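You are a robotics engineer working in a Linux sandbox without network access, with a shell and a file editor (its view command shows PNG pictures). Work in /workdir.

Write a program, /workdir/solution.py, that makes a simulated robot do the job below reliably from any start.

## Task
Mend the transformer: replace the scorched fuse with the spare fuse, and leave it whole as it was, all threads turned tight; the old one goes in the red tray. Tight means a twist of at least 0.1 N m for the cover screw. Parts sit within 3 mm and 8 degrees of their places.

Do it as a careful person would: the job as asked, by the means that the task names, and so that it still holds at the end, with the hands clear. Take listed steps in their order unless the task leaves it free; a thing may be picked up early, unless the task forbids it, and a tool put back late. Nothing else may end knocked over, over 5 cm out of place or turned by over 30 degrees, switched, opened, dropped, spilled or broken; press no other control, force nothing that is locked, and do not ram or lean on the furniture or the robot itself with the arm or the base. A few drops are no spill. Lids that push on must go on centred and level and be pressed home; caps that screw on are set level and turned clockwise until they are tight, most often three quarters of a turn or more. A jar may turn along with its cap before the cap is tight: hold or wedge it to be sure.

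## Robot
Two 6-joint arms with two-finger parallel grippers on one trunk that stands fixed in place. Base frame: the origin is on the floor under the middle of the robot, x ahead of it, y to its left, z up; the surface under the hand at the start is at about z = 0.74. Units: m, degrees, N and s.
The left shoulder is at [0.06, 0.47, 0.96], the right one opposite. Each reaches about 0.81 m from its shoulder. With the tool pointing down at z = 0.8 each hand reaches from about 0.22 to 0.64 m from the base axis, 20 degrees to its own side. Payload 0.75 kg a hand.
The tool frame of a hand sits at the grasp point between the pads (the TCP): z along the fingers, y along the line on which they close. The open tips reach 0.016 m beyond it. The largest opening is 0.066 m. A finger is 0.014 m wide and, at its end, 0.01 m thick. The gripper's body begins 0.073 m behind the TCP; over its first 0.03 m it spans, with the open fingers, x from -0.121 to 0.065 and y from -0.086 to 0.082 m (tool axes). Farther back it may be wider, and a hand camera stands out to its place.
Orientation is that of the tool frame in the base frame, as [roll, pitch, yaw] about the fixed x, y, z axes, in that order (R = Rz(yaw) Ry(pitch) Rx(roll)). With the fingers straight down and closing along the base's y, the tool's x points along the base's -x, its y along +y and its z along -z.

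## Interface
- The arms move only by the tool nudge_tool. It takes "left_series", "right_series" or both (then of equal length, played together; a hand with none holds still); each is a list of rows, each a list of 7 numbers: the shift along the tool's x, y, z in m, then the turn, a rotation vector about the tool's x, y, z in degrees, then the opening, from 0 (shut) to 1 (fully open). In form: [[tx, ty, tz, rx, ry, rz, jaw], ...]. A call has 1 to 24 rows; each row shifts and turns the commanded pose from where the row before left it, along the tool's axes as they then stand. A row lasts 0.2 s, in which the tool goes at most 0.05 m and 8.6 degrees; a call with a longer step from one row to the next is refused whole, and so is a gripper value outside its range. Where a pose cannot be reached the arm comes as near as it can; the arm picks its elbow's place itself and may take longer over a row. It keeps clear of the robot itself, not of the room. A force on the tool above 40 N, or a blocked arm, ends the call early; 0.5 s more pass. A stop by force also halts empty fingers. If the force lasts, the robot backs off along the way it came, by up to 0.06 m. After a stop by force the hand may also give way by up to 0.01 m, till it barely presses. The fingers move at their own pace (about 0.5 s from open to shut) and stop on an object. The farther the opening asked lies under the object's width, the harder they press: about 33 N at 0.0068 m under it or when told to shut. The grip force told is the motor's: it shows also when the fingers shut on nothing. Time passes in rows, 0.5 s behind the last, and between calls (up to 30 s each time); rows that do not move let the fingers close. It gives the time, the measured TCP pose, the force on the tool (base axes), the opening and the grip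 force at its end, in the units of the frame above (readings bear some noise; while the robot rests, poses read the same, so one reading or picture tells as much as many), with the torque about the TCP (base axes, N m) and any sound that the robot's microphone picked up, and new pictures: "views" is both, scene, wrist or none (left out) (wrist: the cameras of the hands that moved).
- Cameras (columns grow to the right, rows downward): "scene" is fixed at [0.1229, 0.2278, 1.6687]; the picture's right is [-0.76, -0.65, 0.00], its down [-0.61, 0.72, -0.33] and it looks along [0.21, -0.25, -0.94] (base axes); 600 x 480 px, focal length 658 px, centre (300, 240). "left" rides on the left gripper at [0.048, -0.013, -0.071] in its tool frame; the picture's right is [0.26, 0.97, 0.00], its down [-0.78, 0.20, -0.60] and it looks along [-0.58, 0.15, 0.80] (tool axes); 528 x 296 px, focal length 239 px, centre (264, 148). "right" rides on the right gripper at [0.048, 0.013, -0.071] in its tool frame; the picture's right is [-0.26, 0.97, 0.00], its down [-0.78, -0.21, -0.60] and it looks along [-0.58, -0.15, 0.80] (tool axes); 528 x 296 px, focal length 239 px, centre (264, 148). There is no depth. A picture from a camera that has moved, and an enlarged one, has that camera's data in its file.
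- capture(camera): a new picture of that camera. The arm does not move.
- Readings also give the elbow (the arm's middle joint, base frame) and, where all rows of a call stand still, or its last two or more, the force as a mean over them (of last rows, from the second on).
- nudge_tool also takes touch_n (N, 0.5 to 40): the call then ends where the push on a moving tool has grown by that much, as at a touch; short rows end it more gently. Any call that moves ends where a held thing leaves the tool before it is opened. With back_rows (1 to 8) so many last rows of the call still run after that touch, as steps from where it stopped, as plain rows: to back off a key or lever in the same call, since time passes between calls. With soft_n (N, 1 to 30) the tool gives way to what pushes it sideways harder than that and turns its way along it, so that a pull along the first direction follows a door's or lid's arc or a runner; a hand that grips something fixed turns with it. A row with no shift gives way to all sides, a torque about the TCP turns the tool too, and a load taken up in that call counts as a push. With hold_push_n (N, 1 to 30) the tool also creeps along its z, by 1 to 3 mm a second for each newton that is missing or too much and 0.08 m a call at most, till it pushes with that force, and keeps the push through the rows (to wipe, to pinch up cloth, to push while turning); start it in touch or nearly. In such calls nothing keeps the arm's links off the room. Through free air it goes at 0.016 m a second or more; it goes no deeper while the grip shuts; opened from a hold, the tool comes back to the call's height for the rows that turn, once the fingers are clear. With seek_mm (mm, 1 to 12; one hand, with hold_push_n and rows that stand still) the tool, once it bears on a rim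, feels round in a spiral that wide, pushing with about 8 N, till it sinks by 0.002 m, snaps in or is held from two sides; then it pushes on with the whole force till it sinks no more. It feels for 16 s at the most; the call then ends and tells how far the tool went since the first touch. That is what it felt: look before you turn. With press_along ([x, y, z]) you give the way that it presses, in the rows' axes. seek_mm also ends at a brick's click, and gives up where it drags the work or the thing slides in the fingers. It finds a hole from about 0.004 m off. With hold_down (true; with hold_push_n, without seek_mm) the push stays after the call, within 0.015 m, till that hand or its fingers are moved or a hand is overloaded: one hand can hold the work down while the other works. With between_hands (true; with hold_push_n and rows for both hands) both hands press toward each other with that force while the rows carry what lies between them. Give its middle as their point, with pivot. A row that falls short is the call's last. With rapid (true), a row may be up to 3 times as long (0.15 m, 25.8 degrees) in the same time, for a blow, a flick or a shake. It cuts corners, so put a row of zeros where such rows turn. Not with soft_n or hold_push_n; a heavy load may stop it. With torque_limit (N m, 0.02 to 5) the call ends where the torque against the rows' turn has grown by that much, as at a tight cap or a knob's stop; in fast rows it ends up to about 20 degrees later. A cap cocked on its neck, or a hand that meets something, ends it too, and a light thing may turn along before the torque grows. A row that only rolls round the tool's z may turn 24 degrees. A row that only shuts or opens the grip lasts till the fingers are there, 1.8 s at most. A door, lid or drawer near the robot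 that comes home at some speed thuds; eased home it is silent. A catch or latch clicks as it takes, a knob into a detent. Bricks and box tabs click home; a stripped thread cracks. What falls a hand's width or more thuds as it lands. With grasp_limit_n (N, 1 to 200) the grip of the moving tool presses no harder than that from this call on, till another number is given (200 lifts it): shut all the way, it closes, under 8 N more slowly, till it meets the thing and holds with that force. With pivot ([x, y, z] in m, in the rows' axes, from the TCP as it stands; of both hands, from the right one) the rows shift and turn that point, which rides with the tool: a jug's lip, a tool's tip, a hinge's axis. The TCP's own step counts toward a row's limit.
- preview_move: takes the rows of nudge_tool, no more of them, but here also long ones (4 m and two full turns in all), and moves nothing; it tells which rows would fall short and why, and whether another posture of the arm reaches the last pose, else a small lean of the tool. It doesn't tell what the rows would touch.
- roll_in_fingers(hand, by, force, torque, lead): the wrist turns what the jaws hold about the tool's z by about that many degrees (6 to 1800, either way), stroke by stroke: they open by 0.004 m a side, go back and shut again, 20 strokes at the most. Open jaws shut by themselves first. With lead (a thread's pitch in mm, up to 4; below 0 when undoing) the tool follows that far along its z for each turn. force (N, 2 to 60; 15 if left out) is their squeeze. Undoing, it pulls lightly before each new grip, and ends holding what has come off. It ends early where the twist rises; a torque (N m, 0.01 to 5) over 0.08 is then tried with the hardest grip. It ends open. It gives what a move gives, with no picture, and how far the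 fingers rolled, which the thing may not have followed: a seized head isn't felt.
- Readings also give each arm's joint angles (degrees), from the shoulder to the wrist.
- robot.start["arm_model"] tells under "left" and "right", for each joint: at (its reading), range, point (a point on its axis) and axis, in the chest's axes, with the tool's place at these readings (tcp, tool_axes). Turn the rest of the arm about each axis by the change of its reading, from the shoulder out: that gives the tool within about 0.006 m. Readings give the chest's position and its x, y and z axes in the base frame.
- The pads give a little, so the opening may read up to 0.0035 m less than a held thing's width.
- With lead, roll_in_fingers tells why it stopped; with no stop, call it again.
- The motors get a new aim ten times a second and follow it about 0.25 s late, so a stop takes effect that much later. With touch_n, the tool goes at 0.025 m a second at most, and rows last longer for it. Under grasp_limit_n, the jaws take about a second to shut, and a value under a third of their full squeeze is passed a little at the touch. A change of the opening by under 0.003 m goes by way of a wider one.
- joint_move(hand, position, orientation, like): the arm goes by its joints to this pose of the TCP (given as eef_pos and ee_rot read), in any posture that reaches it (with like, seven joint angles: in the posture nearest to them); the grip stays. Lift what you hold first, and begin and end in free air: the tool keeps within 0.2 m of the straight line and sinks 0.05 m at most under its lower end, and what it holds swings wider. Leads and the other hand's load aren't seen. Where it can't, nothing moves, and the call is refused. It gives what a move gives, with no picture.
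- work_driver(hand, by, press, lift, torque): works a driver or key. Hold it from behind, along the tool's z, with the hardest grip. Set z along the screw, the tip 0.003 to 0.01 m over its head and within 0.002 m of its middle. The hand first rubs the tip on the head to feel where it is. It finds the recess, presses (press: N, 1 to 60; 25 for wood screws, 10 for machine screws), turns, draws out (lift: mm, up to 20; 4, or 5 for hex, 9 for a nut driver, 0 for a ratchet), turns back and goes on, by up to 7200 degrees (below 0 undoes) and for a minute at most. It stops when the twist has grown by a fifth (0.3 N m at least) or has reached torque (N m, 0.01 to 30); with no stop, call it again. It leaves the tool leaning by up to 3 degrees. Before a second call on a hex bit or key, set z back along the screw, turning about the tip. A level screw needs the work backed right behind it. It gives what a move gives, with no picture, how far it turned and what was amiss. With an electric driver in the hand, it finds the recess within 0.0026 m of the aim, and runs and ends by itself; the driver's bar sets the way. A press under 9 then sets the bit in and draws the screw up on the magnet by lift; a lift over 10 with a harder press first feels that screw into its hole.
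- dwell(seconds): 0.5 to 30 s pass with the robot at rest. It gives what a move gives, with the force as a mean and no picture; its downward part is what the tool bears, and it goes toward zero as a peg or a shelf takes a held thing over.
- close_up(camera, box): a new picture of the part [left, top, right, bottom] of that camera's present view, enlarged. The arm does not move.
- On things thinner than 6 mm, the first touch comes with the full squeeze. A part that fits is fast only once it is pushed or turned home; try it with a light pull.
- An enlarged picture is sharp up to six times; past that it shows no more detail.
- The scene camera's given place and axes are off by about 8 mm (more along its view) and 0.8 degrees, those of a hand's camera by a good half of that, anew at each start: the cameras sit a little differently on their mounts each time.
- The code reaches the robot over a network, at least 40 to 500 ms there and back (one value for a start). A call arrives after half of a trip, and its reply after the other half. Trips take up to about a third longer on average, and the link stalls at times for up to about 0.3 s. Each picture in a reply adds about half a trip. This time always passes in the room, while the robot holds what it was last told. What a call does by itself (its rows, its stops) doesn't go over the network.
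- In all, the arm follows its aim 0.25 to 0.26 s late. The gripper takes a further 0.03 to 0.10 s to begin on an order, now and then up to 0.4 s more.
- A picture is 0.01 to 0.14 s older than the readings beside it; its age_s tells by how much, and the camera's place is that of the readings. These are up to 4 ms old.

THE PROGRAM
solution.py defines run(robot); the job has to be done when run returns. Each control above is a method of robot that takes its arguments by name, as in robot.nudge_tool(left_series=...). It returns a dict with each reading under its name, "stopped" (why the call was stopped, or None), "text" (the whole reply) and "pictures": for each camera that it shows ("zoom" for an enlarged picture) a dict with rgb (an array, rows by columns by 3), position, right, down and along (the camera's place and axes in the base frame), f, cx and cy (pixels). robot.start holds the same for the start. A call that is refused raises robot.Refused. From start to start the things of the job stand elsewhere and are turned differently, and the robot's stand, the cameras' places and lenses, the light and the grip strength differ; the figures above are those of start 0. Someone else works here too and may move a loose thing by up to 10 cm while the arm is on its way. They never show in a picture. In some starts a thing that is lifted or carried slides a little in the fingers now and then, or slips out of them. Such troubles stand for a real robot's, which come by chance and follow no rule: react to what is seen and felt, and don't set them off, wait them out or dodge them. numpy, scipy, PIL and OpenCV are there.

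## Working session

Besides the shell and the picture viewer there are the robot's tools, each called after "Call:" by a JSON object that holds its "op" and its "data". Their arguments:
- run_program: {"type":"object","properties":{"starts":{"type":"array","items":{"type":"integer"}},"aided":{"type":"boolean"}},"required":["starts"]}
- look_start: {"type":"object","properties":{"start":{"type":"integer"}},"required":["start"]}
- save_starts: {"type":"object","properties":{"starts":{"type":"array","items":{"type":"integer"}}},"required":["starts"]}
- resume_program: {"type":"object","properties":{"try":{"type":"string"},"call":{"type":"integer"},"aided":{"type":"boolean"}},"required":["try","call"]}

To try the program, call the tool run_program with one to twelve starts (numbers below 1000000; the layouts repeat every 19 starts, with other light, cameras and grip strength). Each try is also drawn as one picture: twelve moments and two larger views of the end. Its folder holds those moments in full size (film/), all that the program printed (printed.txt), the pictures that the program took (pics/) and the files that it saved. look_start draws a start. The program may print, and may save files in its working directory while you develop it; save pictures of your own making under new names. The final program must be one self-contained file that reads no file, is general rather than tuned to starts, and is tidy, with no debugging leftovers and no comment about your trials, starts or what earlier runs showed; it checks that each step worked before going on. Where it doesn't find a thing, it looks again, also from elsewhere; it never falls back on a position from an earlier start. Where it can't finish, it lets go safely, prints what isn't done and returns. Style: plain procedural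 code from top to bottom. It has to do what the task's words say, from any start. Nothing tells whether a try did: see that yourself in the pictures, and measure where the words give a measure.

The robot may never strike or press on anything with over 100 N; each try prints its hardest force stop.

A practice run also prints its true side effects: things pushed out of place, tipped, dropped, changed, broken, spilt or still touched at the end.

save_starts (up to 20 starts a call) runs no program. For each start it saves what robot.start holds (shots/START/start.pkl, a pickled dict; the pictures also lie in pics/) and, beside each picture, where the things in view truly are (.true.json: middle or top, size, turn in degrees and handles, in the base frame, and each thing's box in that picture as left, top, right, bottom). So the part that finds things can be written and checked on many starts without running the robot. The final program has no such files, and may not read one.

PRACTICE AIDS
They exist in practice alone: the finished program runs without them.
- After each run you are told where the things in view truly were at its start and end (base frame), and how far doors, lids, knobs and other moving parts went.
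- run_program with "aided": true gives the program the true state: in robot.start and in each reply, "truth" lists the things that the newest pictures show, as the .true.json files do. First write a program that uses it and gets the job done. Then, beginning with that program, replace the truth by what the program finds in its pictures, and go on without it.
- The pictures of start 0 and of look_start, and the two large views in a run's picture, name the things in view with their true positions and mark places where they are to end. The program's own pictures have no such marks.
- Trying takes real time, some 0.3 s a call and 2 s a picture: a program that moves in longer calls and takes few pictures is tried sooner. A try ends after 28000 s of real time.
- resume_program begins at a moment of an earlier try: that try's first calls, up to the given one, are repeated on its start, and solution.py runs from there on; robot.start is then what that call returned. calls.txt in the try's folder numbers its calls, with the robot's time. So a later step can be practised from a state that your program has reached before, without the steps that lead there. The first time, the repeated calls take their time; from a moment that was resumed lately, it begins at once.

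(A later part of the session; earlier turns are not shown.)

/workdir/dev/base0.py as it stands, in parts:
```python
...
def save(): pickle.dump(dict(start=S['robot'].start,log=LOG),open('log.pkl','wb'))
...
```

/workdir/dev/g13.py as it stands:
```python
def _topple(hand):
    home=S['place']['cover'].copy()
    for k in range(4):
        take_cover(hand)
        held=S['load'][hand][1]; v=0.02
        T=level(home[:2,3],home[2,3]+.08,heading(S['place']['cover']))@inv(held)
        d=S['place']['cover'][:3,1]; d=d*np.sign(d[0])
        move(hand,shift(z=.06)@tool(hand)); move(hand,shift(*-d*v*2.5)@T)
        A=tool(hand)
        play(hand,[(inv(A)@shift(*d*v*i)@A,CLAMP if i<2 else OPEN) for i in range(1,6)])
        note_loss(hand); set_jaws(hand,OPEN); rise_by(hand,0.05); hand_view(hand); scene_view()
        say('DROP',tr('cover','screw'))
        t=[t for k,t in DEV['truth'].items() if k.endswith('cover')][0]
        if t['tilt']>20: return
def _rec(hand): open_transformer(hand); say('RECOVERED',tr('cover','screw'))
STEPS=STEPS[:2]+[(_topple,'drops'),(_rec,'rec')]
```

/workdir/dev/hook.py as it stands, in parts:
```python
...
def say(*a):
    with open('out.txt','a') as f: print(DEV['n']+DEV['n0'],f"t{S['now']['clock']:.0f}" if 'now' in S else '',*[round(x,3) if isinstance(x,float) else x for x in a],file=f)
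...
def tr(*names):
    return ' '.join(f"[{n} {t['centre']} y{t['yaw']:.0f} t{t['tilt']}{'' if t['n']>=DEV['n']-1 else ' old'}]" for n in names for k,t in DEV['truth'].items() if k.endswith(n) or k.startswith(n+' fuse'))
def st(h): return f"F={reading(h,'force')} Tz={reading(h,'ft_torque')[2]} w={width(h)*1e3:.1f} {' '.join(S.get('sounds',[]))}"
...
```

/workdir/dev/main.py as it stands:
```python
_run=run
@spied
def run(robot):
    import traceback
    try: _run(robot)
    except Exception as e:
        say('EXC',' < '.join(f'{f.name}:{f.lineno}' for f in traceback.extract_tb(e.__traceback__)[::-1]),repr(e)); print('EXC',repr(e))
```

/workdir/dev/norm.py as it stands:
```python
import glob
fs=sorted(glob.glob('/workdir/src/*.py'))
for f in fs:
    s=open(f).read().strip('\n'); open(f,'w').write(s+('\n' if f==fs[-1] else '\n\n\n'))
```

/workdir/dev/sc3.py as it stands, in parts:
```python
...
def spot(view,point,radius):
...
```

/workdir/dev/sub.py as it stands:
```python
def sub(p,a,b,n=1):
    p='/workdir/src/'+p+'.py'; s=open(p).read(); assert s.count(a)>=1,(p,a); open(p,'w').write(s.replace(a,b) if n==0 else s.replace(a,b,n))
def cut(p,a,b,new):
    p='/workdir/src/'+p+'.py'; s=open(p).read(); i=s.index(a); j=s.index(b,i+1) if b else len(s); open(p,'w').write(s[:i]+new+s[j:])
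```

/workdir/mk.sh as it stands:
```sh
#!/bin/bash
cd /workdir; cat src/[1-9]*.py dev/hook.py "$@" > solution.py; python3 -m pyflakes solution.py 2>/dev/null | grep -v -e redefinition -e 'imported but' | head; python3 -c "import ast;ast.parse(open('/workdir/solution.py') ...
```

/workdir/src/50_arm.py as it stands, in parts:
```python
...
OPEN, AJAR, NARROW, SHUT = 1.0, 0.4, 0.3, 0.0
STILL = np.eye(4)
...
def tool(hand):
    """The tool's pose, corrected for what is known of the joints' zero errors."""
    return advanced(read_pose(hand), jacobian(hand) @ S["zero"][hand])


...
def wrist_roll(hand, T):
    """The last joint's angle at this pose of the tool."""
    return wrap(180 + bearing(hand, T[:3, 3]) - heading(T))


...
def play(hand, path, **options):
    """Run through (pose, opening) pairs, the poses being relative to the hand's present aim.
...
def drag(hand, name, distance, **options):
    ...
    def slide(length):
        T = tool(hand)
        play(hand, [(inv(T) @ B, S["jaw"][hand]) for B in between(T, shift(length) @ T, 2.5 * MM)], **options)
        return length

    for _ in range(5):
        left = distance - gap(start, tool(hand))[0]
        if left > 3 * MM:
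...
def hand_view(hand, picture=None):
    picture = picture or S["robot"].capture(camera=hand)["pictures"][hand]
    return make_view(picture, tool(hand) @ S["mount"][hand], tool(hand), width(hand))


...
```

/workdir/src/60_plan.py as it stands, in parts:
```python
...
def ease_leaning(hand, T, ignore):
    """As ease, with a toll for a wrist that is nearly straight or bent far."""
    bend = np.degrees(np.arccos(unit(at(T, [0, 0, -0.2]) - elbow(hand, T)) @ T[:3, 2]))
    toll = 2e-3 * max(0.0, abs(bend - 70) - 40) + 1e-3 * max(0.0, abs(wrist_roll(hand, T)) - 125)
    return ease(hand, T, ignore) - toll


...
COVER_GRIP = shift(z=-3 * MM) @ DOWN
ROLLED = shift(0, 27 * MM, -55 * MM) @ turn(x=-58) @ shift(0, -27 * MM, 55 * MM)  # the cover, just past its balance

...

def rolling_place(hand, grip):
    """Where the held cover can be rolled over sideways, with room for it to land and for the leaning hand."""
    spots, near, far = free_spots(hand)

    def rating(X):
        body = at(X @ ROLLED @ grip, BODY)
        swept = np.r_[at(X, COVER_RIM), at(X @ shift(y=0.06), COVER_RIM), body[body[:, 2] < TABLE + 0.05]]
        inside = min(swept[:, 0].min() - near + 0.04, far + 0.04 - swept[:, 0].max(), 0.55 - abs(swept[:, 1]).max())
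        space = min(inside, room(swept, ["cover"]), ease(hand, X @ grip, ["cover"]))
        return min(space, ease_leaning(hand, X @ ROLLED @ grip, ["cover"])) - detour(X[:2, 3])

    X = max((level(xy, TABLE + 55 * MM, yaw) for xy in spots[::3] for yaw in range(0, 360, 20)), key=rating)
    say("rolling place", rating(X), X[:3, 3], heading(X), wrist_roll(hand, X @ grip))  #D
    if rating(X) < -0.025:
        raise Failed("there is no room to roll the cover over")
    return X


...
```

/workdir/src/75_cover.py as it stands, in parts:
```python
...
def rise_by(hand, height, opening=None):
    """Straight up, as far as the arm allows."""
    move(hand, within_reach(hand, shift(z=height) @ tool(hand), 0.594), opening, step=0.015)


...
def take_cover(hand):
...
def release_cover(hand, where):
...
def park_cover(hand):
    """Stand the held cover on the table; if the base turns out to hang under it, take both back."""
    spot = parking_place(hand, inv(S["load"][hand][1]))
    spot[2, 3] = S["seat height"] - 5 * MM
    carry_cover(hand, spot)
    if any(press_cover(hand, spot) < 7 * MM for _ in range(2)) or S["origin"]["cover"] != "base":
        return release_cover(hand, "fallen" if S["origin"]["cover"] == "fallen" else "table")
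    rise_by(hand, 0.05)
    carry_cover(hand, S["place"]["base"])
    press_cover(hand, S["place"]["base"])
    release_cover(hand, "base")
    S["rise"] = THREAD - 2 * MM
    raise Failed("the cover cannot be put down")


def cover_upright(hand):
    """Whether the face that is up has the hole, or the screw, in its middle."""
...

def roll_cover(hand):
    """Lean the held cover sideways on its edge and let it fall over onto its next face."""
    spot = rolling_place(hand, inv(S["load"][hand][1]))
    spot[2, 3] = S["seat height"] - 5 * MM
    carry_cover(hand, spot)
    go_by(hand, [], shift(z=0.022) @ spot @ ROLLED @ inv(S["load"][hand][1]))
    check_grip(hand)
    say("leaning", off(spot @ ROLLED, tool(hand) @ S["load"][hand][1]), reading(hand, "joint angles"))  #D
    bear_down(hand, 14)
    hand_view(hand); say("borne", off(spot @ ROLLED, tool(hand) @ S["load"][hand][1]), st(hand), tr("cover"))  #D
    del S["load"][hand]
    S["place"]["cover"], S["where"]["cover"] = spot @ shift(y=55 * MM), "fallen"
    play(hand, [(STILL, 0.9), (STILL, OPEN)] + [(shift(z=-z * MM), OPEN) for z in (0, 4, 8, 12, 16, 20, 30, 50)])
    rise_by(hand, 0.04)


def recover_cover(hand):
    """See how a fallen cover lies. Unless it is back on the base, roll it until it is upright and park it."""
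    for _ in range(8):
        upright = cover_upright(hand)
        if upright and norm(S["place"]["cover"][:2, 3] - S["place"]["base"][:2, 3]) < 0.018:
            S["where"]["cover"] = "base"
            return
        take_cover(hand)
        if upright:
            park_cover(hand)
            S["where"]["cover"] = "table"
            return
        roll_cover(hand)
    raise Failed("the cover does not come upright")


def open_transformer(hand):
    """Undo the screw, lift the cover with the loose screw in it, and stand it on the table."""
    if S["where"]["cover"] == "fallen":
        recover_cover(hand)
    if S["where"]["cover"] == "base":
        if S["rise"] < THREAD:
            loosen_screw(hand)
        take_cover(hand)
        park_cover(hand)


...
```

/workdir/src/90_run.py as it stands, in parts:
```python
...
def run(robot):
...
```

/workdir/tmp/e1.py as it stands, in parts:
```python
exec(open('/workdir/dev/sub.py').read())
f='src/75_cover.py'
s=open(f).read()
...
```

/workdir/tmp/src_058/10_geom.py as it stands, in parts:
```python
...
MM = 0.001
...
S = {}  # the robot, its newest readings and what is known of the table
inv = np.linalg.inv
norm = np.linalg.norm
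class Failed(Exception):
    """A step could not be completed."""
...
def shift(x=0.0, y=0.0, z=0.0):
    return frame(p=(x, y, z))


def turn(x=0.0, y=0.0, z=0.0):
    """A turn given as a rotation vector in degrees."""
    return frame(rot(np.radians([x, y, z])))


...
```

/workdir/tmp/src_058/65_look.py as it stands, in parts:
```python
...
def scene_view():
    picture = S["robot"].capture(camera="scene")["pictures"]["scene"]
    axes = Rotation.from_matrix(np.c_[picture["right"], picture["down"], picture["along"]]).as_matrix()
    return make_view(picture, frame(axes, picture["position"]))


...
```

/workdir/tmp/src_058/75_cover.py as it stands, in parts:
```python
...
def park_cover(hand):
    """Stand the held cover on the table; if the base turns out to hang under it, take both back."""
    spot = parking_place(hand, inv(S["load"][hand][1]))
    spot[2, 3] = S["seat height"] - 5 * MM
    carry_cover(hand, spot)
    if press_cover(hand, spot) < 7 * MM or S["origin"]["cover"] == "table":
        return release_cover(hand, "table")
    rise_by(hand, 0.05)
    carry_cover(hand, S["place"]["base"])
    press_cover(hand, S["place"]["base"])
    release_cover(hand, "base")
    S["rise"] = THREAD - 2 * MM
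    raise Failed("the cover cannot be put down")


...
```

```bash
cd /workdir && python3 - <<'E'
import sys; sys.path.insert(0,'dev')
from sub import *
sub('75_cover','''    """Lean the held cover sideways on its edge and let it fall over onto its next face."""''','''    """Lean the held cover sideways on its edge; the open hand, drawing away level, tips it onto its next face."""''')
sub('75_cover','''    play(hand, [(STILL, 0.9), (STILL, OPEN)] + [(shift(z=-z * MM), OPEN) for z in (0, 4, 8, 12, 16, 20, 30, 50)])
    rise_by(hand, 0.04)
''','''    T = tool(hand)
    away = [inv(T) @ shift(*spot[:3, 1] * y * MM) @ T for y in (0, 0, 3, 6, 9, 12, 15, 18, 22, 26, 32, 40, 50)]
    play(hand, [(B, OPEN) for B in away])
    hand_view(hand); scene_view(); say("rolled", st(hand), tr("cover"))  #D
    rise_by(hand, 0.06)
''')
sub('60_plan','''1e-3 * max(0.0, abs(wrist_roll(hand, T)) - 125)''','''1e-3 * max(0.0, abs(wrist_roll(hand, T)) - 100)''')
E
./mk.sh dev/g13.py dev/main.py; cat dev/lg.sh; dev/lg.sh 061_start25 'DROP|upright|rolling|leaning|borne|TROUBLE|STOP' 230; dev/lg.sh 061_start30 'DROP|upright|rolling|leaning|borne|TROUBLE|STOP' 230 | head -20
```

```text
#!/bin/bash
# lg.sh run [grep pattern]
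f=$(ls -d /workdir/runs/$1*/ | head -1)out.txt
grep -E "${2:-.}" $f | sed -E 's/ t0\]/]/g; s/ +/ /g; s/\[ /[/g; s/ \]/]/g; s/np.(float|int)64//g; s/STOPPED stopped in row/STOP/; s/; the commanded pose is now the measured one//; s/\(the readings are from after the stop\)//; s/([ \[-])0\./\1./g' | cut -c1-${3:-200}
218 t378 DROP [cover [.303, -.458, .767] y-93] [screw [.304, -.458, .791] y68]
241 t406 DROP [cover [.297, -.452, .767] y-94] [screw [.297, -.453, .791] y72]
263 t433 DROP [cover [.301, -.467, .767] y-101] [screw [.301, -.467, .791] y142]
285 t459 DROP [cover [.451, -.474, .767] y-86 t180] [screw [.495, -.52, .744] y-6 t76]
293 t473 upright .09 .307 [cover [.451, -.474, .767] y-86 t180] [screw [.495, -.52, .744] y-6 t76]
308 t492 rolling place -.004 [.33 -.41 .8] -120.0 -47.29
320 t534 leaning [4.7 -16.1 7.3 -.2 .3 -1.4] [-6.9, 44.7, .0, 92.2, 21.5, 98.8, -72.8]
322 t537 borne [4.5 -7.6 2. -.7 .3 -1.4] F=[-6.0, .4, 3.7] Tz=0.07 w=53.1 [cover [.352, -.425, .785] y57 t122]
381 t677 TROUBLE _rec cannot get a good look at the cover [cover [.348, -.424, .779] y52 t136] [base [.359, -.285, .768] y-75] [screw [.495, -.52, .744] y-6 t76] [spare [.402, .047, .764] y-105 t9] [scorched [.365, -.307, .772] y-
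437 t813 TROUBLE _rec cannot get a good look at the cover [cover [.348, -.424, .779] y52 t136] [base [.359, -.285, .768] y-75] [screw [.495, -.52, .744] y-6 t76] [spare [.402, .047, .764] y-105 t9] [scorched [.365, -.307, .772] y-
493 t946 TROUBLE _rec cannot get a good look at the cover [cover [.348, -.424, .779] y52 t136] [base [.359, -.285, .768] y-75] [screw [.495, -.52, .744] y-6 t76] [spare [.402, .047, .764] y-105 t9] [scorched [.365, -.307, .772] y-
549 t1082 TROUBLE _rec cannot get a good look at the cover [cover [.348, -.424, .779] y52 t136] [base [.359, -.285, .768] y-75] [screw [.495, -.52, .744] y-6 t76] [spare [.402, .047, .764] y-105 t9] [scorched [.365, -.307, .772] y
605 t1217 TROUBLE _rec cannot get a good look at the cover [cover [.348, -.424, .779] y52 t136] [base [.359, -.285, .768] y-75] [screw [.495, -.52, .744] y-6 t76] [spare [.402, .047, .764] y-105 t9] [scorched [.365, -.307, .772] y
661 t1352 TROUBLE _rec cannot get a good look at the cover [cover [.348, -.424, .779] y52 t136] [base [.359, -.285, .768] y-75] [screw [.495, -.52, .744] y-6 t76] [spare [.402, .047, .764] y-105 t9] [scorched [.365, -.307, .772] y
169 t314 DROP [cover [.282, -.195, .767] y-102] [screw [.283, -.195, .791] y-26]
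204 t365 DROP [cover [.316, -.219, .767] y-107 t90] [screw [.424, -.249, .744] y32 t76]
211 t373 upright .0 .0 [cover [.316, -.219, .767] y-107 t90] [screw [.424, -.249, .744] y32 t76]
225 t390 rolling place .007 [.32 -.41 .8] -100.0 113.477
234 t424 leaning [-.9 -16.2 9.5 .1 .1 -.3] [3.2, 46.7, .0, 87.1, 9.1, 103.6, 100.1]
236 t428 borne [-1. -7.9 3.9 -.2 .1 -.4] F=[-8.1, -.8, 3.7] Tz=0.01 w=54.5 [cover [.346, -.42, .785] y83 t31]
257 t470 upright .0 .0 [cover [.31, -.415, .767] y82 t90] [screw [.424, -.249, .744] y32 t76]
270 t485 rolling place .001 [.34 -.2 .8] 180.0 -135.686
279 t532 leaning [-3.4 -43. -22.1 39. .8 -.8] [33.2, 16.4, .0, 124.4, 33.6, 32.4, -174.4]
281 t535 borne [-6.1 -42.9 -22.8 38.6 2.2 -1.1] F=[1.7, 1.8, 1.6] Tz=-.04 w=54.4 [cover [.337, -.207, .784] y0 t70]
290 t548 upright .0 .0 [cover [.335, -.206, .767] y0 t90] [screw [.424, -.249, .744] y32 t76]
304 t566 rolling place .011 [.32 -.41 .8] -100.0 110.537
313 t619 leaning [-2.7 -16.4 9.2 .3 -.3 .3] [1.8, 46.5, .0, 87.5, 8.1, 103.9, 98.0]
315 t623 borne [-2.3 -7.9 3.4 -.4 -.4 .3] F=[-7.2, .0, 3.3] Tz=-.02 w=54.4 [cover [.345, -.432, .786] y82 t31]
324 t637 upright .0 .0 [cover [.305, -.421, .767] y80 t90] [screw [.424, -.249, .744] y32 t76]
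351 t683 rolling place .001 [.34 -.2 .8] 180.0 -135.561
362 t737 leaning [-1.6 -43.2 -21.5 39. 1.1 -.9] [33.2, 16.1, .0, 124.9, 34.0, 32.5, -174.4]
364 t740 borne [-4.4 -42.8 -22. 39. 2. -.9] F=[-1.5, .0, 3.1] Tz=0.04 w=54.1 [cover [.334, -.21, .789] y1 t70]
373 t754 upright .0 .0 [cover [.334, -.208, .767] y4 t90] [screw [.424, -.249, .744] y32 t76]
385 t768 rolling place .011 [.32 -.41 .8] -100.0 110.663
```

```bash
cd /workdir && ls runs/061_start25*/ runs/061_start25*/film | head -40; cat dev/sv.py; sed -n 320,335p runs/061_start25*/out.txt | cut -c1-200
```

```text
runs/061_start25/:
calls.txt
film
film.png
out.txt
pics
printed.txt
solution.py
state__rec.pkl
state__topple.pkl
state_find_things.pkl
state_open_transformer.pkl
views.pkl

runs/061_start25/film:
00_0s.png
01_78s.png
02_130s.png
03_266s.png
04_400s.png
05_591s.png
06_658s.png
07_828s.png
08_961s.png
09_1164s.png
10_1265s.png
11_1352s.png
"sv.py run cols scale [n ...] : draw noted fits on the views"
exec(open('/workdir/dev/off.py').read())
def views(run):
    D=pickle.load(open(glob.glob(f'/workdir/runs/{run}*/views.pkl')[0],'rb'))
    return {d['n']:dict(make_view(d['picture'],d['camera'],d['tool'],d['width']),n=d['n']) for d in D['views']},D['notes']
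if __name__=='__main__':
    V,N=views(sys.argv[1]); s=float(sys.argv[3]); want=[int(a) for a in sys.argv[4:]] or list(V); ims=[]
    for n in want:
        v=V[n]; im=cv2.resize(v['rgb'],None,fx=s,fy=s,interpolation=cv2.INTER_CUBIC)
        for t in N:
            if t['n']==n and 'model' in t: draw(v,t['X'],eval(t['model']) if isinstance(t['model'],str) else t['model'],s,im)
        ims.append(label(im,n))
    show(ims,int(sys.argv[2]))
465 t880 travel right [ 0.35 -0.42  0.89] z 0.895 room 0.025
467 t888 recognise cover [np.float64(0.07)] [ 0.32 -0.42  0.8 ]
467 t888 travel right [ 0.25 -0.36  1.05] z 0.889 room 0.025
469 t895 travel left [0.3  0.32 1.08] z 1.059 room 0.025
471 t898 travel left [0.3  0.12 1.08] z 1.077 room 0.025
473 t901 travel left [0.25 0.36 1.05] z 1.05 room 0.025
474 t904 travel right [ 0.3  -0.32  1.08] z 1.056 room 0.025
476 t907 travel right [ 0.3  -0.12  1.08] z 1.077 room 0.025
478 t910 travel right [ 0.25 -0.36  1.05] z 1.05 room 0.025
479 t914 recognise cover [np.float64(0.82), np.float64(0.49), np.float64(0.37), np.float64(0.37), np.float64(0.29), np.float64(0.23)] [ 0.34 -0.42  0.82]
479 t914 travel right [ 0.4  -0.35  0.93] z 0.934 room 0.025
481 t921 recognise cover [np.float64(0.1)] [ 0.35 -0.43  0.8 ]
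481 t921 travel right [ 0.25 -0.36  1.05] z 0.93 room 0.025
483 t928 travel left [0.3  0.32 1.08] z 1.059 room 0.025
485 t931 travel left [0.3  0.12 1.08] z 1.076 room 0.025
487 t934 travel left [0.25 0.36 1.05] z 1.05 room 0.025
```

```bash
cd /workdir && python3 - <<'E'
from PIL import Image
import subprocess
subprocess.run('python3 dev/sv.py 061_start25 1 1 322',shell=True)
a=Image.open('tmp/v.png').convert('RGB'); b=Image.open('runs/061_start25/film/06_658s.png').convert('RGB')
print(a.size,b.size)
c=Image.new('RGB',(a.width+b.width,max(a.height,b.height))); c.paste(a,(0,0)); c.paste(b,(a.width,0)); c.save('tmp/v.png')
E
```

```text
(528, 296) (640, 400)
```

View /workdir/tmp/v.png

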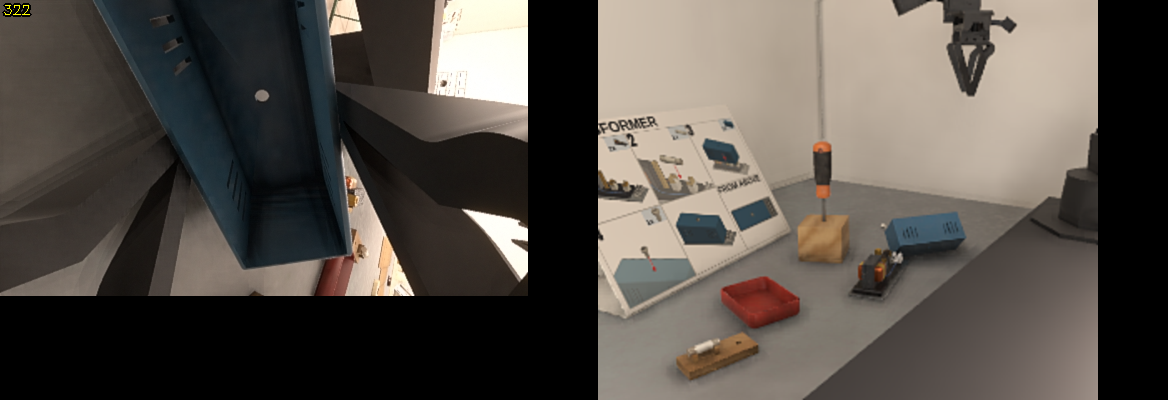

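```bash
cd /workdir && sed -i 's/@ turn(x=-58) @/@ turn(x=-52) @/' src/60_plan.py && ./mk.sh dev/g13.py dev/main.py && echo ok
```

```text
ok
```

Call:
{"op": "run_program", "data": {"starts": [25,30,33,36], "aided": true}}

```text
start 25: the program ran to its end; ended at 571 s after 335 calls; force stops 1, the hardest at 40 N; side effects: none; picture: runs/062_start25/film.png
truly, at the start (base frame, m): transformer base middle [0.356, -0.281, 0.768], turned -75.0 degrees; blue transformer cover middle [0.353, -0.268, 0.772], turned -75.0 degrees; spare fuse middle [0.402, 0.047, 0.764], turned -105.0 degrees; cover screw middle [0.353, -0.268, 0.796], turned -75.0 degrees; red tray top [0.451, -0.096, 0.744], turned -19.0 degrees; wooden fuse rest middle [0.398, 0.03, 0.751], turned -105.0 degrees; orange screwdriver middle [0.506, -0.328, 0.85], turned -71.0 degrees; red tray middle [0.451, -0.096, 0.752], turned -19.0 degrees; wooden tool stand middle [0.504, -0.323, 0.773], turned -65.0 degrees
truly, at the end (base frame, m): transformer base middle [0.36, -0.287, 0.768], turned -74.0 degrees; blue transformer cover middle [0.377, -0.435, 0.767], turned -177.0 degrees; spare fuse middle [0.402, 0.047, 0.764], turned -105.0 degrees; cover screw middle [0.378, -0.435, 0.791], turned -95.0 degrees; scorched fuse middle [0.367, -0.309, 0.772], turned -74.0 degrees; red tray top [0.451, -0.096, 0.744], turned -19.0 degrees; orange screwdriver middle [0.506, -0.328, 0.85], turned -71.0 degrees; wooden tool stand middle [0.504, -0.323, 0.773], turned -65.0 degrees; brown mailer right inner wall middle [0.395, 0.581, 0.741], turned to 0.0 degrees (shut 90.0, open 0.0); brown mailer right wall top middle [0.395, 0.62, 0.741], turned to 0.0 degrees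 (shut 90.0, open 0.0); brown mailer right front ear middle [0.298, 0.672, 0.741], turned to -0.0 degrees (shut 90.0, open 0.0); red tray middle [0.451, -0.096, 0.752], turned -19.0 degrees
truly, parts that move: brown mailer right inner wall turns from 90 (shut) to 0 (open) degrees: 0 at the start, 0 to 0 on the way, 0 at the end; brown mailer right wall top turns from 90 (shut) to 0 (open) degrees: 0 at the start, 0 to 0 on the way, 0 at the end; brown mailer right front ear turns from 90 (shut) to 0 (open) degrees: -0 at the start, -0 to -0 on the way, -0 at the end

start 30: the program ran to its end; ended at 550 s after 307 calls; force stops 0; side effects: none; picture: runs/062_start30/film.png
truly, at the start (base frame, m): transformer base middle [0.451, -0.101, 0.768], turned -116.0 degrees; blue transformer cover middle [0.457, -0.089, 0.772], turned -116.0 degrees; spare fuse middle [0.34, 0.084, 0.764], turned -98.0 degrees; cover screw middle [0.457, -0.089, 0.796], turned -116.0 degrees; red tray top [0.321, -0.056, 0.744], turned 91.0 degrees; orange screwdriver middle [0.464, -0.275, 0.85], turned -129.0 degrees; wooden tool stand middle [0.467, -0.271, 0.773], turned -123.0 degrees; wooden fuse rest middle [0.339, 0.066, 0.751], turned -98.0 degrees; red tray middle [0.321, -0.056, 0.752], turned 91.0 degrees; transformer leaflet middle [0.695, -0.025, 0.873], turned -73.0 degrees
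truly, at the end (base frame, m): transformer base middle [0.447, -0.103, 0.768], turned -118.0 degrees; blue transformer cover middle [0.313, -0.235, 0.767], turned -99.0 degrees; spare fuse middle [0.34, 0.084, 0.764], turned -98.0 degrees; cover screw middle [0.313, -0.235, 0.791], turned -60.0 degrees; scorched fuse middle [0.436, -0.123, 0.772], turned -118.0 degrees; red tray top [0.321, -0.056, 0.744], turned 91.0 degrees; orange screwdriver middle [0.464, -0.275, 0.85], turned -129.0 degrees; wooden tool stand middle [0.467, -0.271, 0.773], turned -123.0 degrees; wooden fuse rest middle [0.339, 0.066, 0.751], turned -98.0 degrees; red tray middle [0.321, -0.056, 0.752], turned 91.0 degrees

start 33: the program ran to its end; ended at 523 s after 337 calls; force stops 0; side effects: trafo screw on the floor; picture: runs/062_start33/film.png
truly, at the start (base frame, m): transformer base middle [0.408, -0.093, 0.768], turned -114.0 degrees; blue transformer cover middle [0.414, -0.08, 0.772], turned -114.0 degrees; spare fuse middle [0.403, 0.129, 0.764], turned -84.0 degrees; cover screw middle [0.414, -0.08, 0.796], turned -114.0 degrees; red tray top [0.274, 0.178, 0.744], turned -1.0 degrees; orange screwdriver middle [0.43, -0.301, 0.85], turned -122.0 degrees; red tray middle [0.274, 0.178, 0.752], turned -1.0 degrees; wooden fuse rest middle [0.406, 0.112, 0.751], turned -84.0 degrees; wooden tool stand middle [0.433, -0.296, 0.773], turned -116.0 degrees; transformer leaflet middle [0.674, -0.036, 0.873], turned -109.0 degrees
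truly, at the end (base frame, m): transformer base middle [0.408, -0.093, 0.768], turned -114.0 degrees; blue transformer cover middle [0.221, -0.037, 0.767], turned -106.0 degrees; spare fuse middle [0.403, 0.129, 0.764], turned -84.0 degrees; scorched fuse middle [0.399, -0.114, 0.772], turned -114.0 degrees; red tray top [0.274, 0.178, 0.744], turned -1.0 degrees; orange screwdriver middle [0.43, -0.301, 0.85], turned -122.0 degrees; wooden tool stand middle [0.433, -0.296, 0.773], turned -116.0 degrees; red tray middle [0.274, 0.178, 0.752], turned -1.0 degrees; wooden fuse rest middle [0.406, 0.112, 0.751], turned -84.0 degrees; cream cord switch middle [0.47, 0.6, 0.748], turned -20.0 degrees
_rec: the cover slipped out of the fingers
_rec: the cover slipped out of the fingers
_rec: the cover slipped out of the fingers
_rec: the cover slipped out of the fingers
_rec: the cover slipped out of the fingers
_rec: the cover slipped out of the fingers
Not done: rec

start 36: the program ran to its end; ended at 2968 s after 1819 calls; force stops 0; side effects: none; picture: runs/062_start36/film.png
truly, at the start (base frame, m): transformer base middle [0.27, -0.075, 0.768], turned -117.0 degrees; blue transformer cover middle [0.276, -0.062, 0.772], turned -117.0 degrees; spare fuse middle [0.239, 0.098, 0.764], turned -83.0 degrees; cover screw middle [0.276, -0.062, 0.796], turned -117.0 degrees; red tray top [0.338, 0.14, 0.744], turned -108.0 degrees; orange screwdriver middle [0.281, -0.327, 0.85], turned -64.0 degrees; wooden fuse rest middle [0.242, 0.081, 0.751], turned -83.0 degrees; red tray middle [0.338, 0.14, 0.752], turned -108.0 degrees; wooden tool stand middle [0.279, -0.323, 0.773], turned -58.0 degrees; transformer leaflet middle [0.619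, -0.046, 0.873], turned -75.0 degrees
truly, at the end (base frame, m): transformer base middle [0.266, -0.077, 0.768], turned -118.0 degrees; blue transformer cover middle [0.384, -0.145, 0.767], turned -55.0 degrees; spare fuse middle [0.239, 0.098, 0.764], turned -83.0 degrees; scorched fuse middle [0.256, -0.098, 0.772], turned -118.0 degrees; red tray top [0.338, 0.14, 0.744], turned -108.0 degrees; orange screwdriver middle [0.281, -0.327, 0.85], turned -64.0 degrees; wooden tool stand middle [0.279, -0.323, 0.773], turned -58.0 degrees; red tray middle [0.338, 0.14, 0.752], turned -108.0 degrees; wooden fuse rest middle [0.242, 0.081, 0.751], turned -83.0 degrees; cream cord switch middle [0.42, 0.6, 0.748], turned -20.0 degrees
_rec: the right arm was stopped on its way: stopped in row 5 (right hand): the held thing left the tool; the commanded pose is now the measured one
_rec: the cover does not come upright
_rec: the cover does not come upright
_rec: the cover slipped out of the fingers
_rec: the cover does not come upright
_rec: the cover does not come upright
Not done: rec
```

```bash
cd /workdir; for s in 25 30 33 36; do echo == $s; dev/lg.sh 062_start$s 'DROP|upright|borne|rolled|TROUBLE|STOP|RECOV' 150 | head -24; done
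```

```text
== 25
104 t207 STOP 2 (right hand): the force on the tool passed its limit at 40 N 
231 t424 DROP [cover [.322, -.496, .767] y-89] [screw [.322, -.496, .791] y56]
253 t452 DROP [cover [.309, -.482, .767] y-92] [screw [.309, -.483, .791] y40]
276 t482 DROP [cover [.292, -.462, .767] y-87] [screw [.292, -.461, .791] y-4]
298 t509 DROP [cover [.294, -.469, .767] y-87] [screw [.294, -.468, .791] y-5]
307 t521 upright .724 .0 [cover [.294, -.469, .767] y-87] [screw [.294, -.468, .791] y-5]
332 t564 RECOVERED [cover [.377, -.435, .767] y-177] [screw [.378, -.435, .791] y-95]
== 30
165 t331 DROP [cover [.278, -.223, .767] y-103] [screw [.277, -.222, .791] y-2]
189 t361 DROP [cover [.289, -.24, .767] y-100] [screw [.29, -.241, .791] y10]
224 t414 DROP [cover [.291, -.224, .767] y-98] [screw [.292, -.224, .791] y11]
261 t470 DROP [cover [.288, -.232, .767] y-99] [screw [.289, -.232, .791] y-60]
280 t504 upright .598 .0 [cover [.288, -.232, .767] y-99] [screw [.289, -.232, .791] y-60]
304 t544 RECOVERED [cover [.313, -.235, .767] y-99] [screw [.313, -.235, .791] y-60]
== 33
162 t274 DROP [cover [.266, -.063, .767] y-113] [screw [.268, -.063, .791] y-7]
196 t315 DROP [cover [.221, -.037, .767] y-106 t90] [screw [.458, .25, .004] y55 t76]
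215 t342 upright .0 .0 [cover [.221, -.037, .767] y-106 t90] [screw [.458, .25, .004] y55 t76]
229 t365 TROUBLE _rec the cover slipped out of the fingers [cover [.221, -.037, .767] y-106 t90] [base [.408, -.093, .768] y-114] [screw [.458, .25, .
236 t372 upright .0 .0 [cover [.221, -.037, .767] y-106 t90] [screw [.458, .25, .004] y55 t76 old]
250 t396 TROUBLE _rec the cover slipped out of the fingers [cover [.221, -.037, .767] y-106 t90] [base [.408, -.093, .768] y-114] [screw [.458, .25, .
257 t402 upright .0 .0 [cover [.221, -.037, .767] y-106 t90] [screw [.458, .25, .004] y55 t76 old]
271 t426 TROUBLE _rec the cover slipped out of the fingers [cover [.221, -.037, .767] y-106 t90] [base [.408, -.093, .768] y-114] [screw [.458, .25, .
278 t433 upright .0 .0 [cover [.221, -.037, .767] y-106 t90] [screw [.458, .25, .004] y55 t76 old]
292 t456 TROUBLE _rec the cover slipped out of the fingers [cover [.221, -.037, .767] y-106 t90] [base [.408, -.093, .768] y-114] [screw [.458, .25, .
299 t463 upright .0 .0 [cover [.221, -.037, .767] y-106 t90] [screw [.458, .25, .004] y55 t76 old]
313 t487 TROUBLE _rec the cover slipped out of the fingers [cover [.221, -.037, .767] y-106 t90] [base [.408, -.093, .768] y-114] [screw [.458, .25, .
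320 t494 upright .0 .0 [cover [.221, -.037, .767] y-106 t90] [screw [.458, .25, .004] y55 t76 old]
334 t517 TROUBLE _rec the cover slipped out of the fingers [cover [.221, -.037, .767] y-106 t90] [base [.408, -.093, .768] y-114] [screw [.458, .25, .
== 36
167 t299 STOP 1 (right hand): the held thing left the tool
172 t304 DROP [cover [.319, -.109, .769] y-122 t85] [screw [.277, -.076, .762] y-155 t133]
179 t312 upright .0 .0 [cover [.319, -.109, .769] y-122 t85] [screw [.277, -.076, .762] y-155 t133]
205 t364 borne [-1.9 -21.3 5.4 -3.8 .5 -.2] F=[-1.2, -2.1, 5.2] Tz=-.08 w=54.8 [cover [.348, -.169, .8] y-60 t146]
208 t367 rolled F=[3.6, 3.7, -3.9] Tz=0.1 w=66.1 [cover [.38, -.154, .767] y-65 t90]
216 t378 upright .0 .0 [cover [.421, -.241, .767] y-65 t90] [screw [.277, -.076, .762] y-155 t133]
255 t448 borne [-1.7 -22.4 4.9 -3.9 .3 -.6] F=[-1.2, .6, 3.8] Tz=-.08 w=54.4 [cover [.349, -.167, .801] y-60 t147]
258 t451 rolled F=[3.2, 3.6, -4.9] Tz=0.13 w=65.9 [cover [.377, -.151, .767] y-61 t90]
266 t461 upright .0 .0 [cover [.377, -.151, .767] y-61 t90] [screw [.277, -.076, .762] y-155 t133]
287 t499 borne [-.1 -23.1 6.9 -4. .5 -.6] F=[.6, -.9, 4.4] Tz=-.05 w=54.4 [cover [.347, -.167, .802] y-60 t147]
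290 t501 rolled F=[3.1, 2.9, -.7] Tz=0.12 w=66.3 [cover [.378, -.151, .767] y-62 t90]
310 t536 upright .0 .0 [cover [.378, -.151, .767] y-62 t90] [screw [.277, -.076, .762] y-155 t133]
332 t576 borne [-1.3 -23.1 4.9 -3.8 .3 -.3] F=[-.5, -.9, 5.3] Tz=-.1 w=54.3 [cover [.349, -.167, .801] y-60 t147]
335 t579 rolled F=[3.4, 3.2, -2.4] Tz=0.12 w=66.2 [cover [.374, -.146, .767] y-62 t90]
343 t590 upright .0 .0 [cover [.374, -.146, .767] y-62 t90] [screw [.277, -.076, .762] y-155 t133]
363 t627 borne [.7 -26.1 5.6 -4.3 -. -.3] F=[1.1, .8, 4.5] Tz=-.08 w=54.0 [cover [.353, -.162, .801] y-60 t148]
366 t630 rolled F=[2.9, 4.1, .4] Tz=-.09 w=65.9 [cover [.38, -.147, .767] y-60 t90]
386 t666 upright .0 .0 [cover [.38, -.147, .767] y-60 t90] [screw [.277, -.076, .762] y-155 t133]
408 t703 borne [-2.6 -23.5 5.7 -4.4 .1 -.3] F=[-.9, -1.4, 4.4] Tz=-.08 w=54.3 [cover [.349, -.168, .802] y-60 t147]
411 t706 rolled F=[2.8, 3.6, -3.9] Tz=0.13 w=66.1 [cover [.379, -.153, .767] y-60 t90]
419 t717 upright .0 .0 [cover [.379, -.153, .767] y-60 t90] [screw [.277, -.076, .762] y-155 t133]
440 t755 borne [-2.1 -20.3 5.7 -3. .3 -.3] F=[-.1, -1.6, 4.7] Tz=-.07 w=54.2 [cover [.347, -.169, .799] y-60 t146]
443 t758 rolled F=[2.4, 2.2, -4.6] Tz=0.06 w=65.9 [cover [.372, -.156, .767] y-60 t90]
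463 t793 upright .0 .0 [cover [.372, -.156, .767] y-60 t90] [screw [.277, -.076, .762] y-155 t133]
```

```bash
cd /workdir && cp -r src tmp/src_roll && python3 - <<'E'
import sys,re; sys.path.insert(0,'dev')
from sub import *
def cut(f,name):
    p=f'src/{f}.py'; s=open(p).read()
    s2=re.sub(r'def %s\(.*?\n\n\n(?=def )'%name,'',s,count=1,flags=re.S); assert s2!=s; open(p,'w').write(s2)
cut('75_cover','roll_cover'); cut('60_plan','rolling_place')
sub('60_plan','''ROLLED = shift(0, 27 * MM, -55 * MM) @ turn(x=-52) @ shift(0, -27 * MM, 55 * MM)  # the cover, just past its balance
''','')
sub('60_plan','''1e-3 * max(0.0, abs(wrist_roll(hand, T)) - 100)''','''1e-3 * max(0.0, abs(wrist_roll(hand, T)) - 125)''')
s=open('src/75_cover.py').read()
a=s.index('def recover_cover'); b=s.index('def open_transformer')
s=s[:a]+'''def recover_cover(hand):
    """See how a fallen cover lies. Unless it is back on the base, take it to a free place."""
    if not cover_upright(hand):
        raise Failed("the cover has toppled over")
    if norm(S["place"]["cover"][:2, 3] - S["place"]["base"][:2, 3]) < 0.018:
        S["where"]["cover"] = "base"
    else:
        take_cover(hand)
        park_cover(hand)


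'''+s[b:]
open('src/75_cover.py','w').write(s)
sub('75_cover','''release_cover(hand, "fallen" if S["origin"]["cover"] == "fallen" else "table")''','''release_cover(hand, "table")''')
E
grep -n "ease_leaning\|bear_down" src/* | cut -c1-120; diff tmp/src_058/90_run.py src/90_run.py; diff tmp/src_058/60_plan.py src/60_plan.py | head -70; cat src/77_stray.py | sed -n '/def restore_screw/,$p'
```

```text
src/50_arm.py:164:def bear_down(hand, rows, **options):
src/60_plan.py:80:def ease_leaning(hand, T, ignore):
src/77_stray.py:88:    return ease_leaning(hand, T, ["cover"] * int(on_cover(T[:3, 3])))
src/77_stray.py:146:    bear_down(hand, 5)
src/77_stray.py:192:        bear_down(hand, 8, **feel)
src/77_stray.py:202:        bear_down(hand, 15)
36,38c36,37
<     S["screw in doubt"] |= name == "cover"
<     if name == "cover" and norm(X[:2, 3] - S["place"]["base"][:2, 3]) < 0.015:
<         S["where"][name] = "base"
---
>     if name == "cover":
>         S["where"][name], S["screw in doubt"] = "fallen", True
79a80,86
> def ease_leaning(hand, T, ignore):
>     """As ease, with a toll for a wrist that is nearly straight or bent far."""
>     bend = np.degrees(np.arccos(unit(at(T, [0, 0, -0.2]) - elbow(hand, T)) @ T[:3, 2]))
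>     toll = 2e-3 * max(0.0, abs(bend - 70) - 40) + 1e-3 * max(0.0, abs(wrist_roll(hand, T)) - 125)
>     return ease(hand, T, ignore) - toll
> 
> 
196c203,223
< def travel(hand, goal, opening=None, load=NOTHING, ignore=(), make_way=True):
---
> def clearance(hand, T, load, ignore):
>     return min(room(arm_points(hand, T, load), ignore), trunk_room(hand, T, OPEN) + 0.015)
> 
> 
> def go_by(hand, route, goal, opening=None):
>     if move(hand, goal, opening, via=route):
>         raise Failed(f"the {hand} arm was stopped on its way: {S['now']['stopped']}")
> 
> 
> def skim(hand, goal, load, ignore):
>     """Across to the goal at its own height, rising only where things are in the way, and ending over it if need be."""
>     stations = crossing(hand, shift(z=goal[2, 3] - tool(hand)[2, 3]) @ tool(hand), goal)
>     poses = stations[:1] + [T for A, B in zip(stations, stations[1:]) for T in between(A, B, 0.013, 4)]
>     lifts = [max(np.arange(0, 0.15, 0.005),
>                  key=lambda z: min(clearance(hand, shift(z=z) @ T, load, ignore), 0.02) - 0.1 * z) for T in poses]
>     route = [within_reach(hand, shift(z=max(lifts[max(0, i - 1):i + 2])) @ T, 0.59) for i, T in enumerate(poses)]
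>     say("skim", goal[:3, 3], (np.array(lifts) * 1e3).round().astype(int))  #D
>     go_by(hand, route[:-1], route[-1])
> 
> 
> def travel(hand, goal, opening=None, ignore=(), make_way=True):
205c232
<         space = min(min(room(arm_points(hand, T, load), ignore), trunk_room(hand, T, OPEN) + 0.015) for T in route)
---
>         space = min(clearance(hand, T, NOTHING, ignore) for T in route)
213,214c240
<     if move(hand, within_reach(hand, goal, 0.594), opening, via=route):
<         raise Failed(f"the {hand} arm was stopped on its way: {S['now']['stopped']}")
---
>     go_by(hand, route, within_reach(hand, goal, 0.594), opening)
def restore_screw(hand):
    """See to it that the screw hangs in the parked cover."""
    for _ in range(6):
        approach(hand, "cover", cover_grip(hand))
        if not screw_astray(hand, 0.0):
            return
        tilt, X = find_screw(hand)
        try:
            if tilt == LYING and on_cover(X[:3, 3]) and ease_at_screw(hand, X @ screw_grip(SLANT)) > 0.003:
                put_screw_in(hand, take_screw(hand, X))
            else:
                bring_screw_to_cover(hand, tilt, X)
        finally:
            set_screw_down(hand)
    raise Failed("the cover screw does not go back in its hole")
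```

```bash
cd /workdir && python3 dev/norm.py; ./mk.sh dev/main.py && python3 -c "import ast;ast.parse(open('solution.py').read())"
```

```text
(no output)
```

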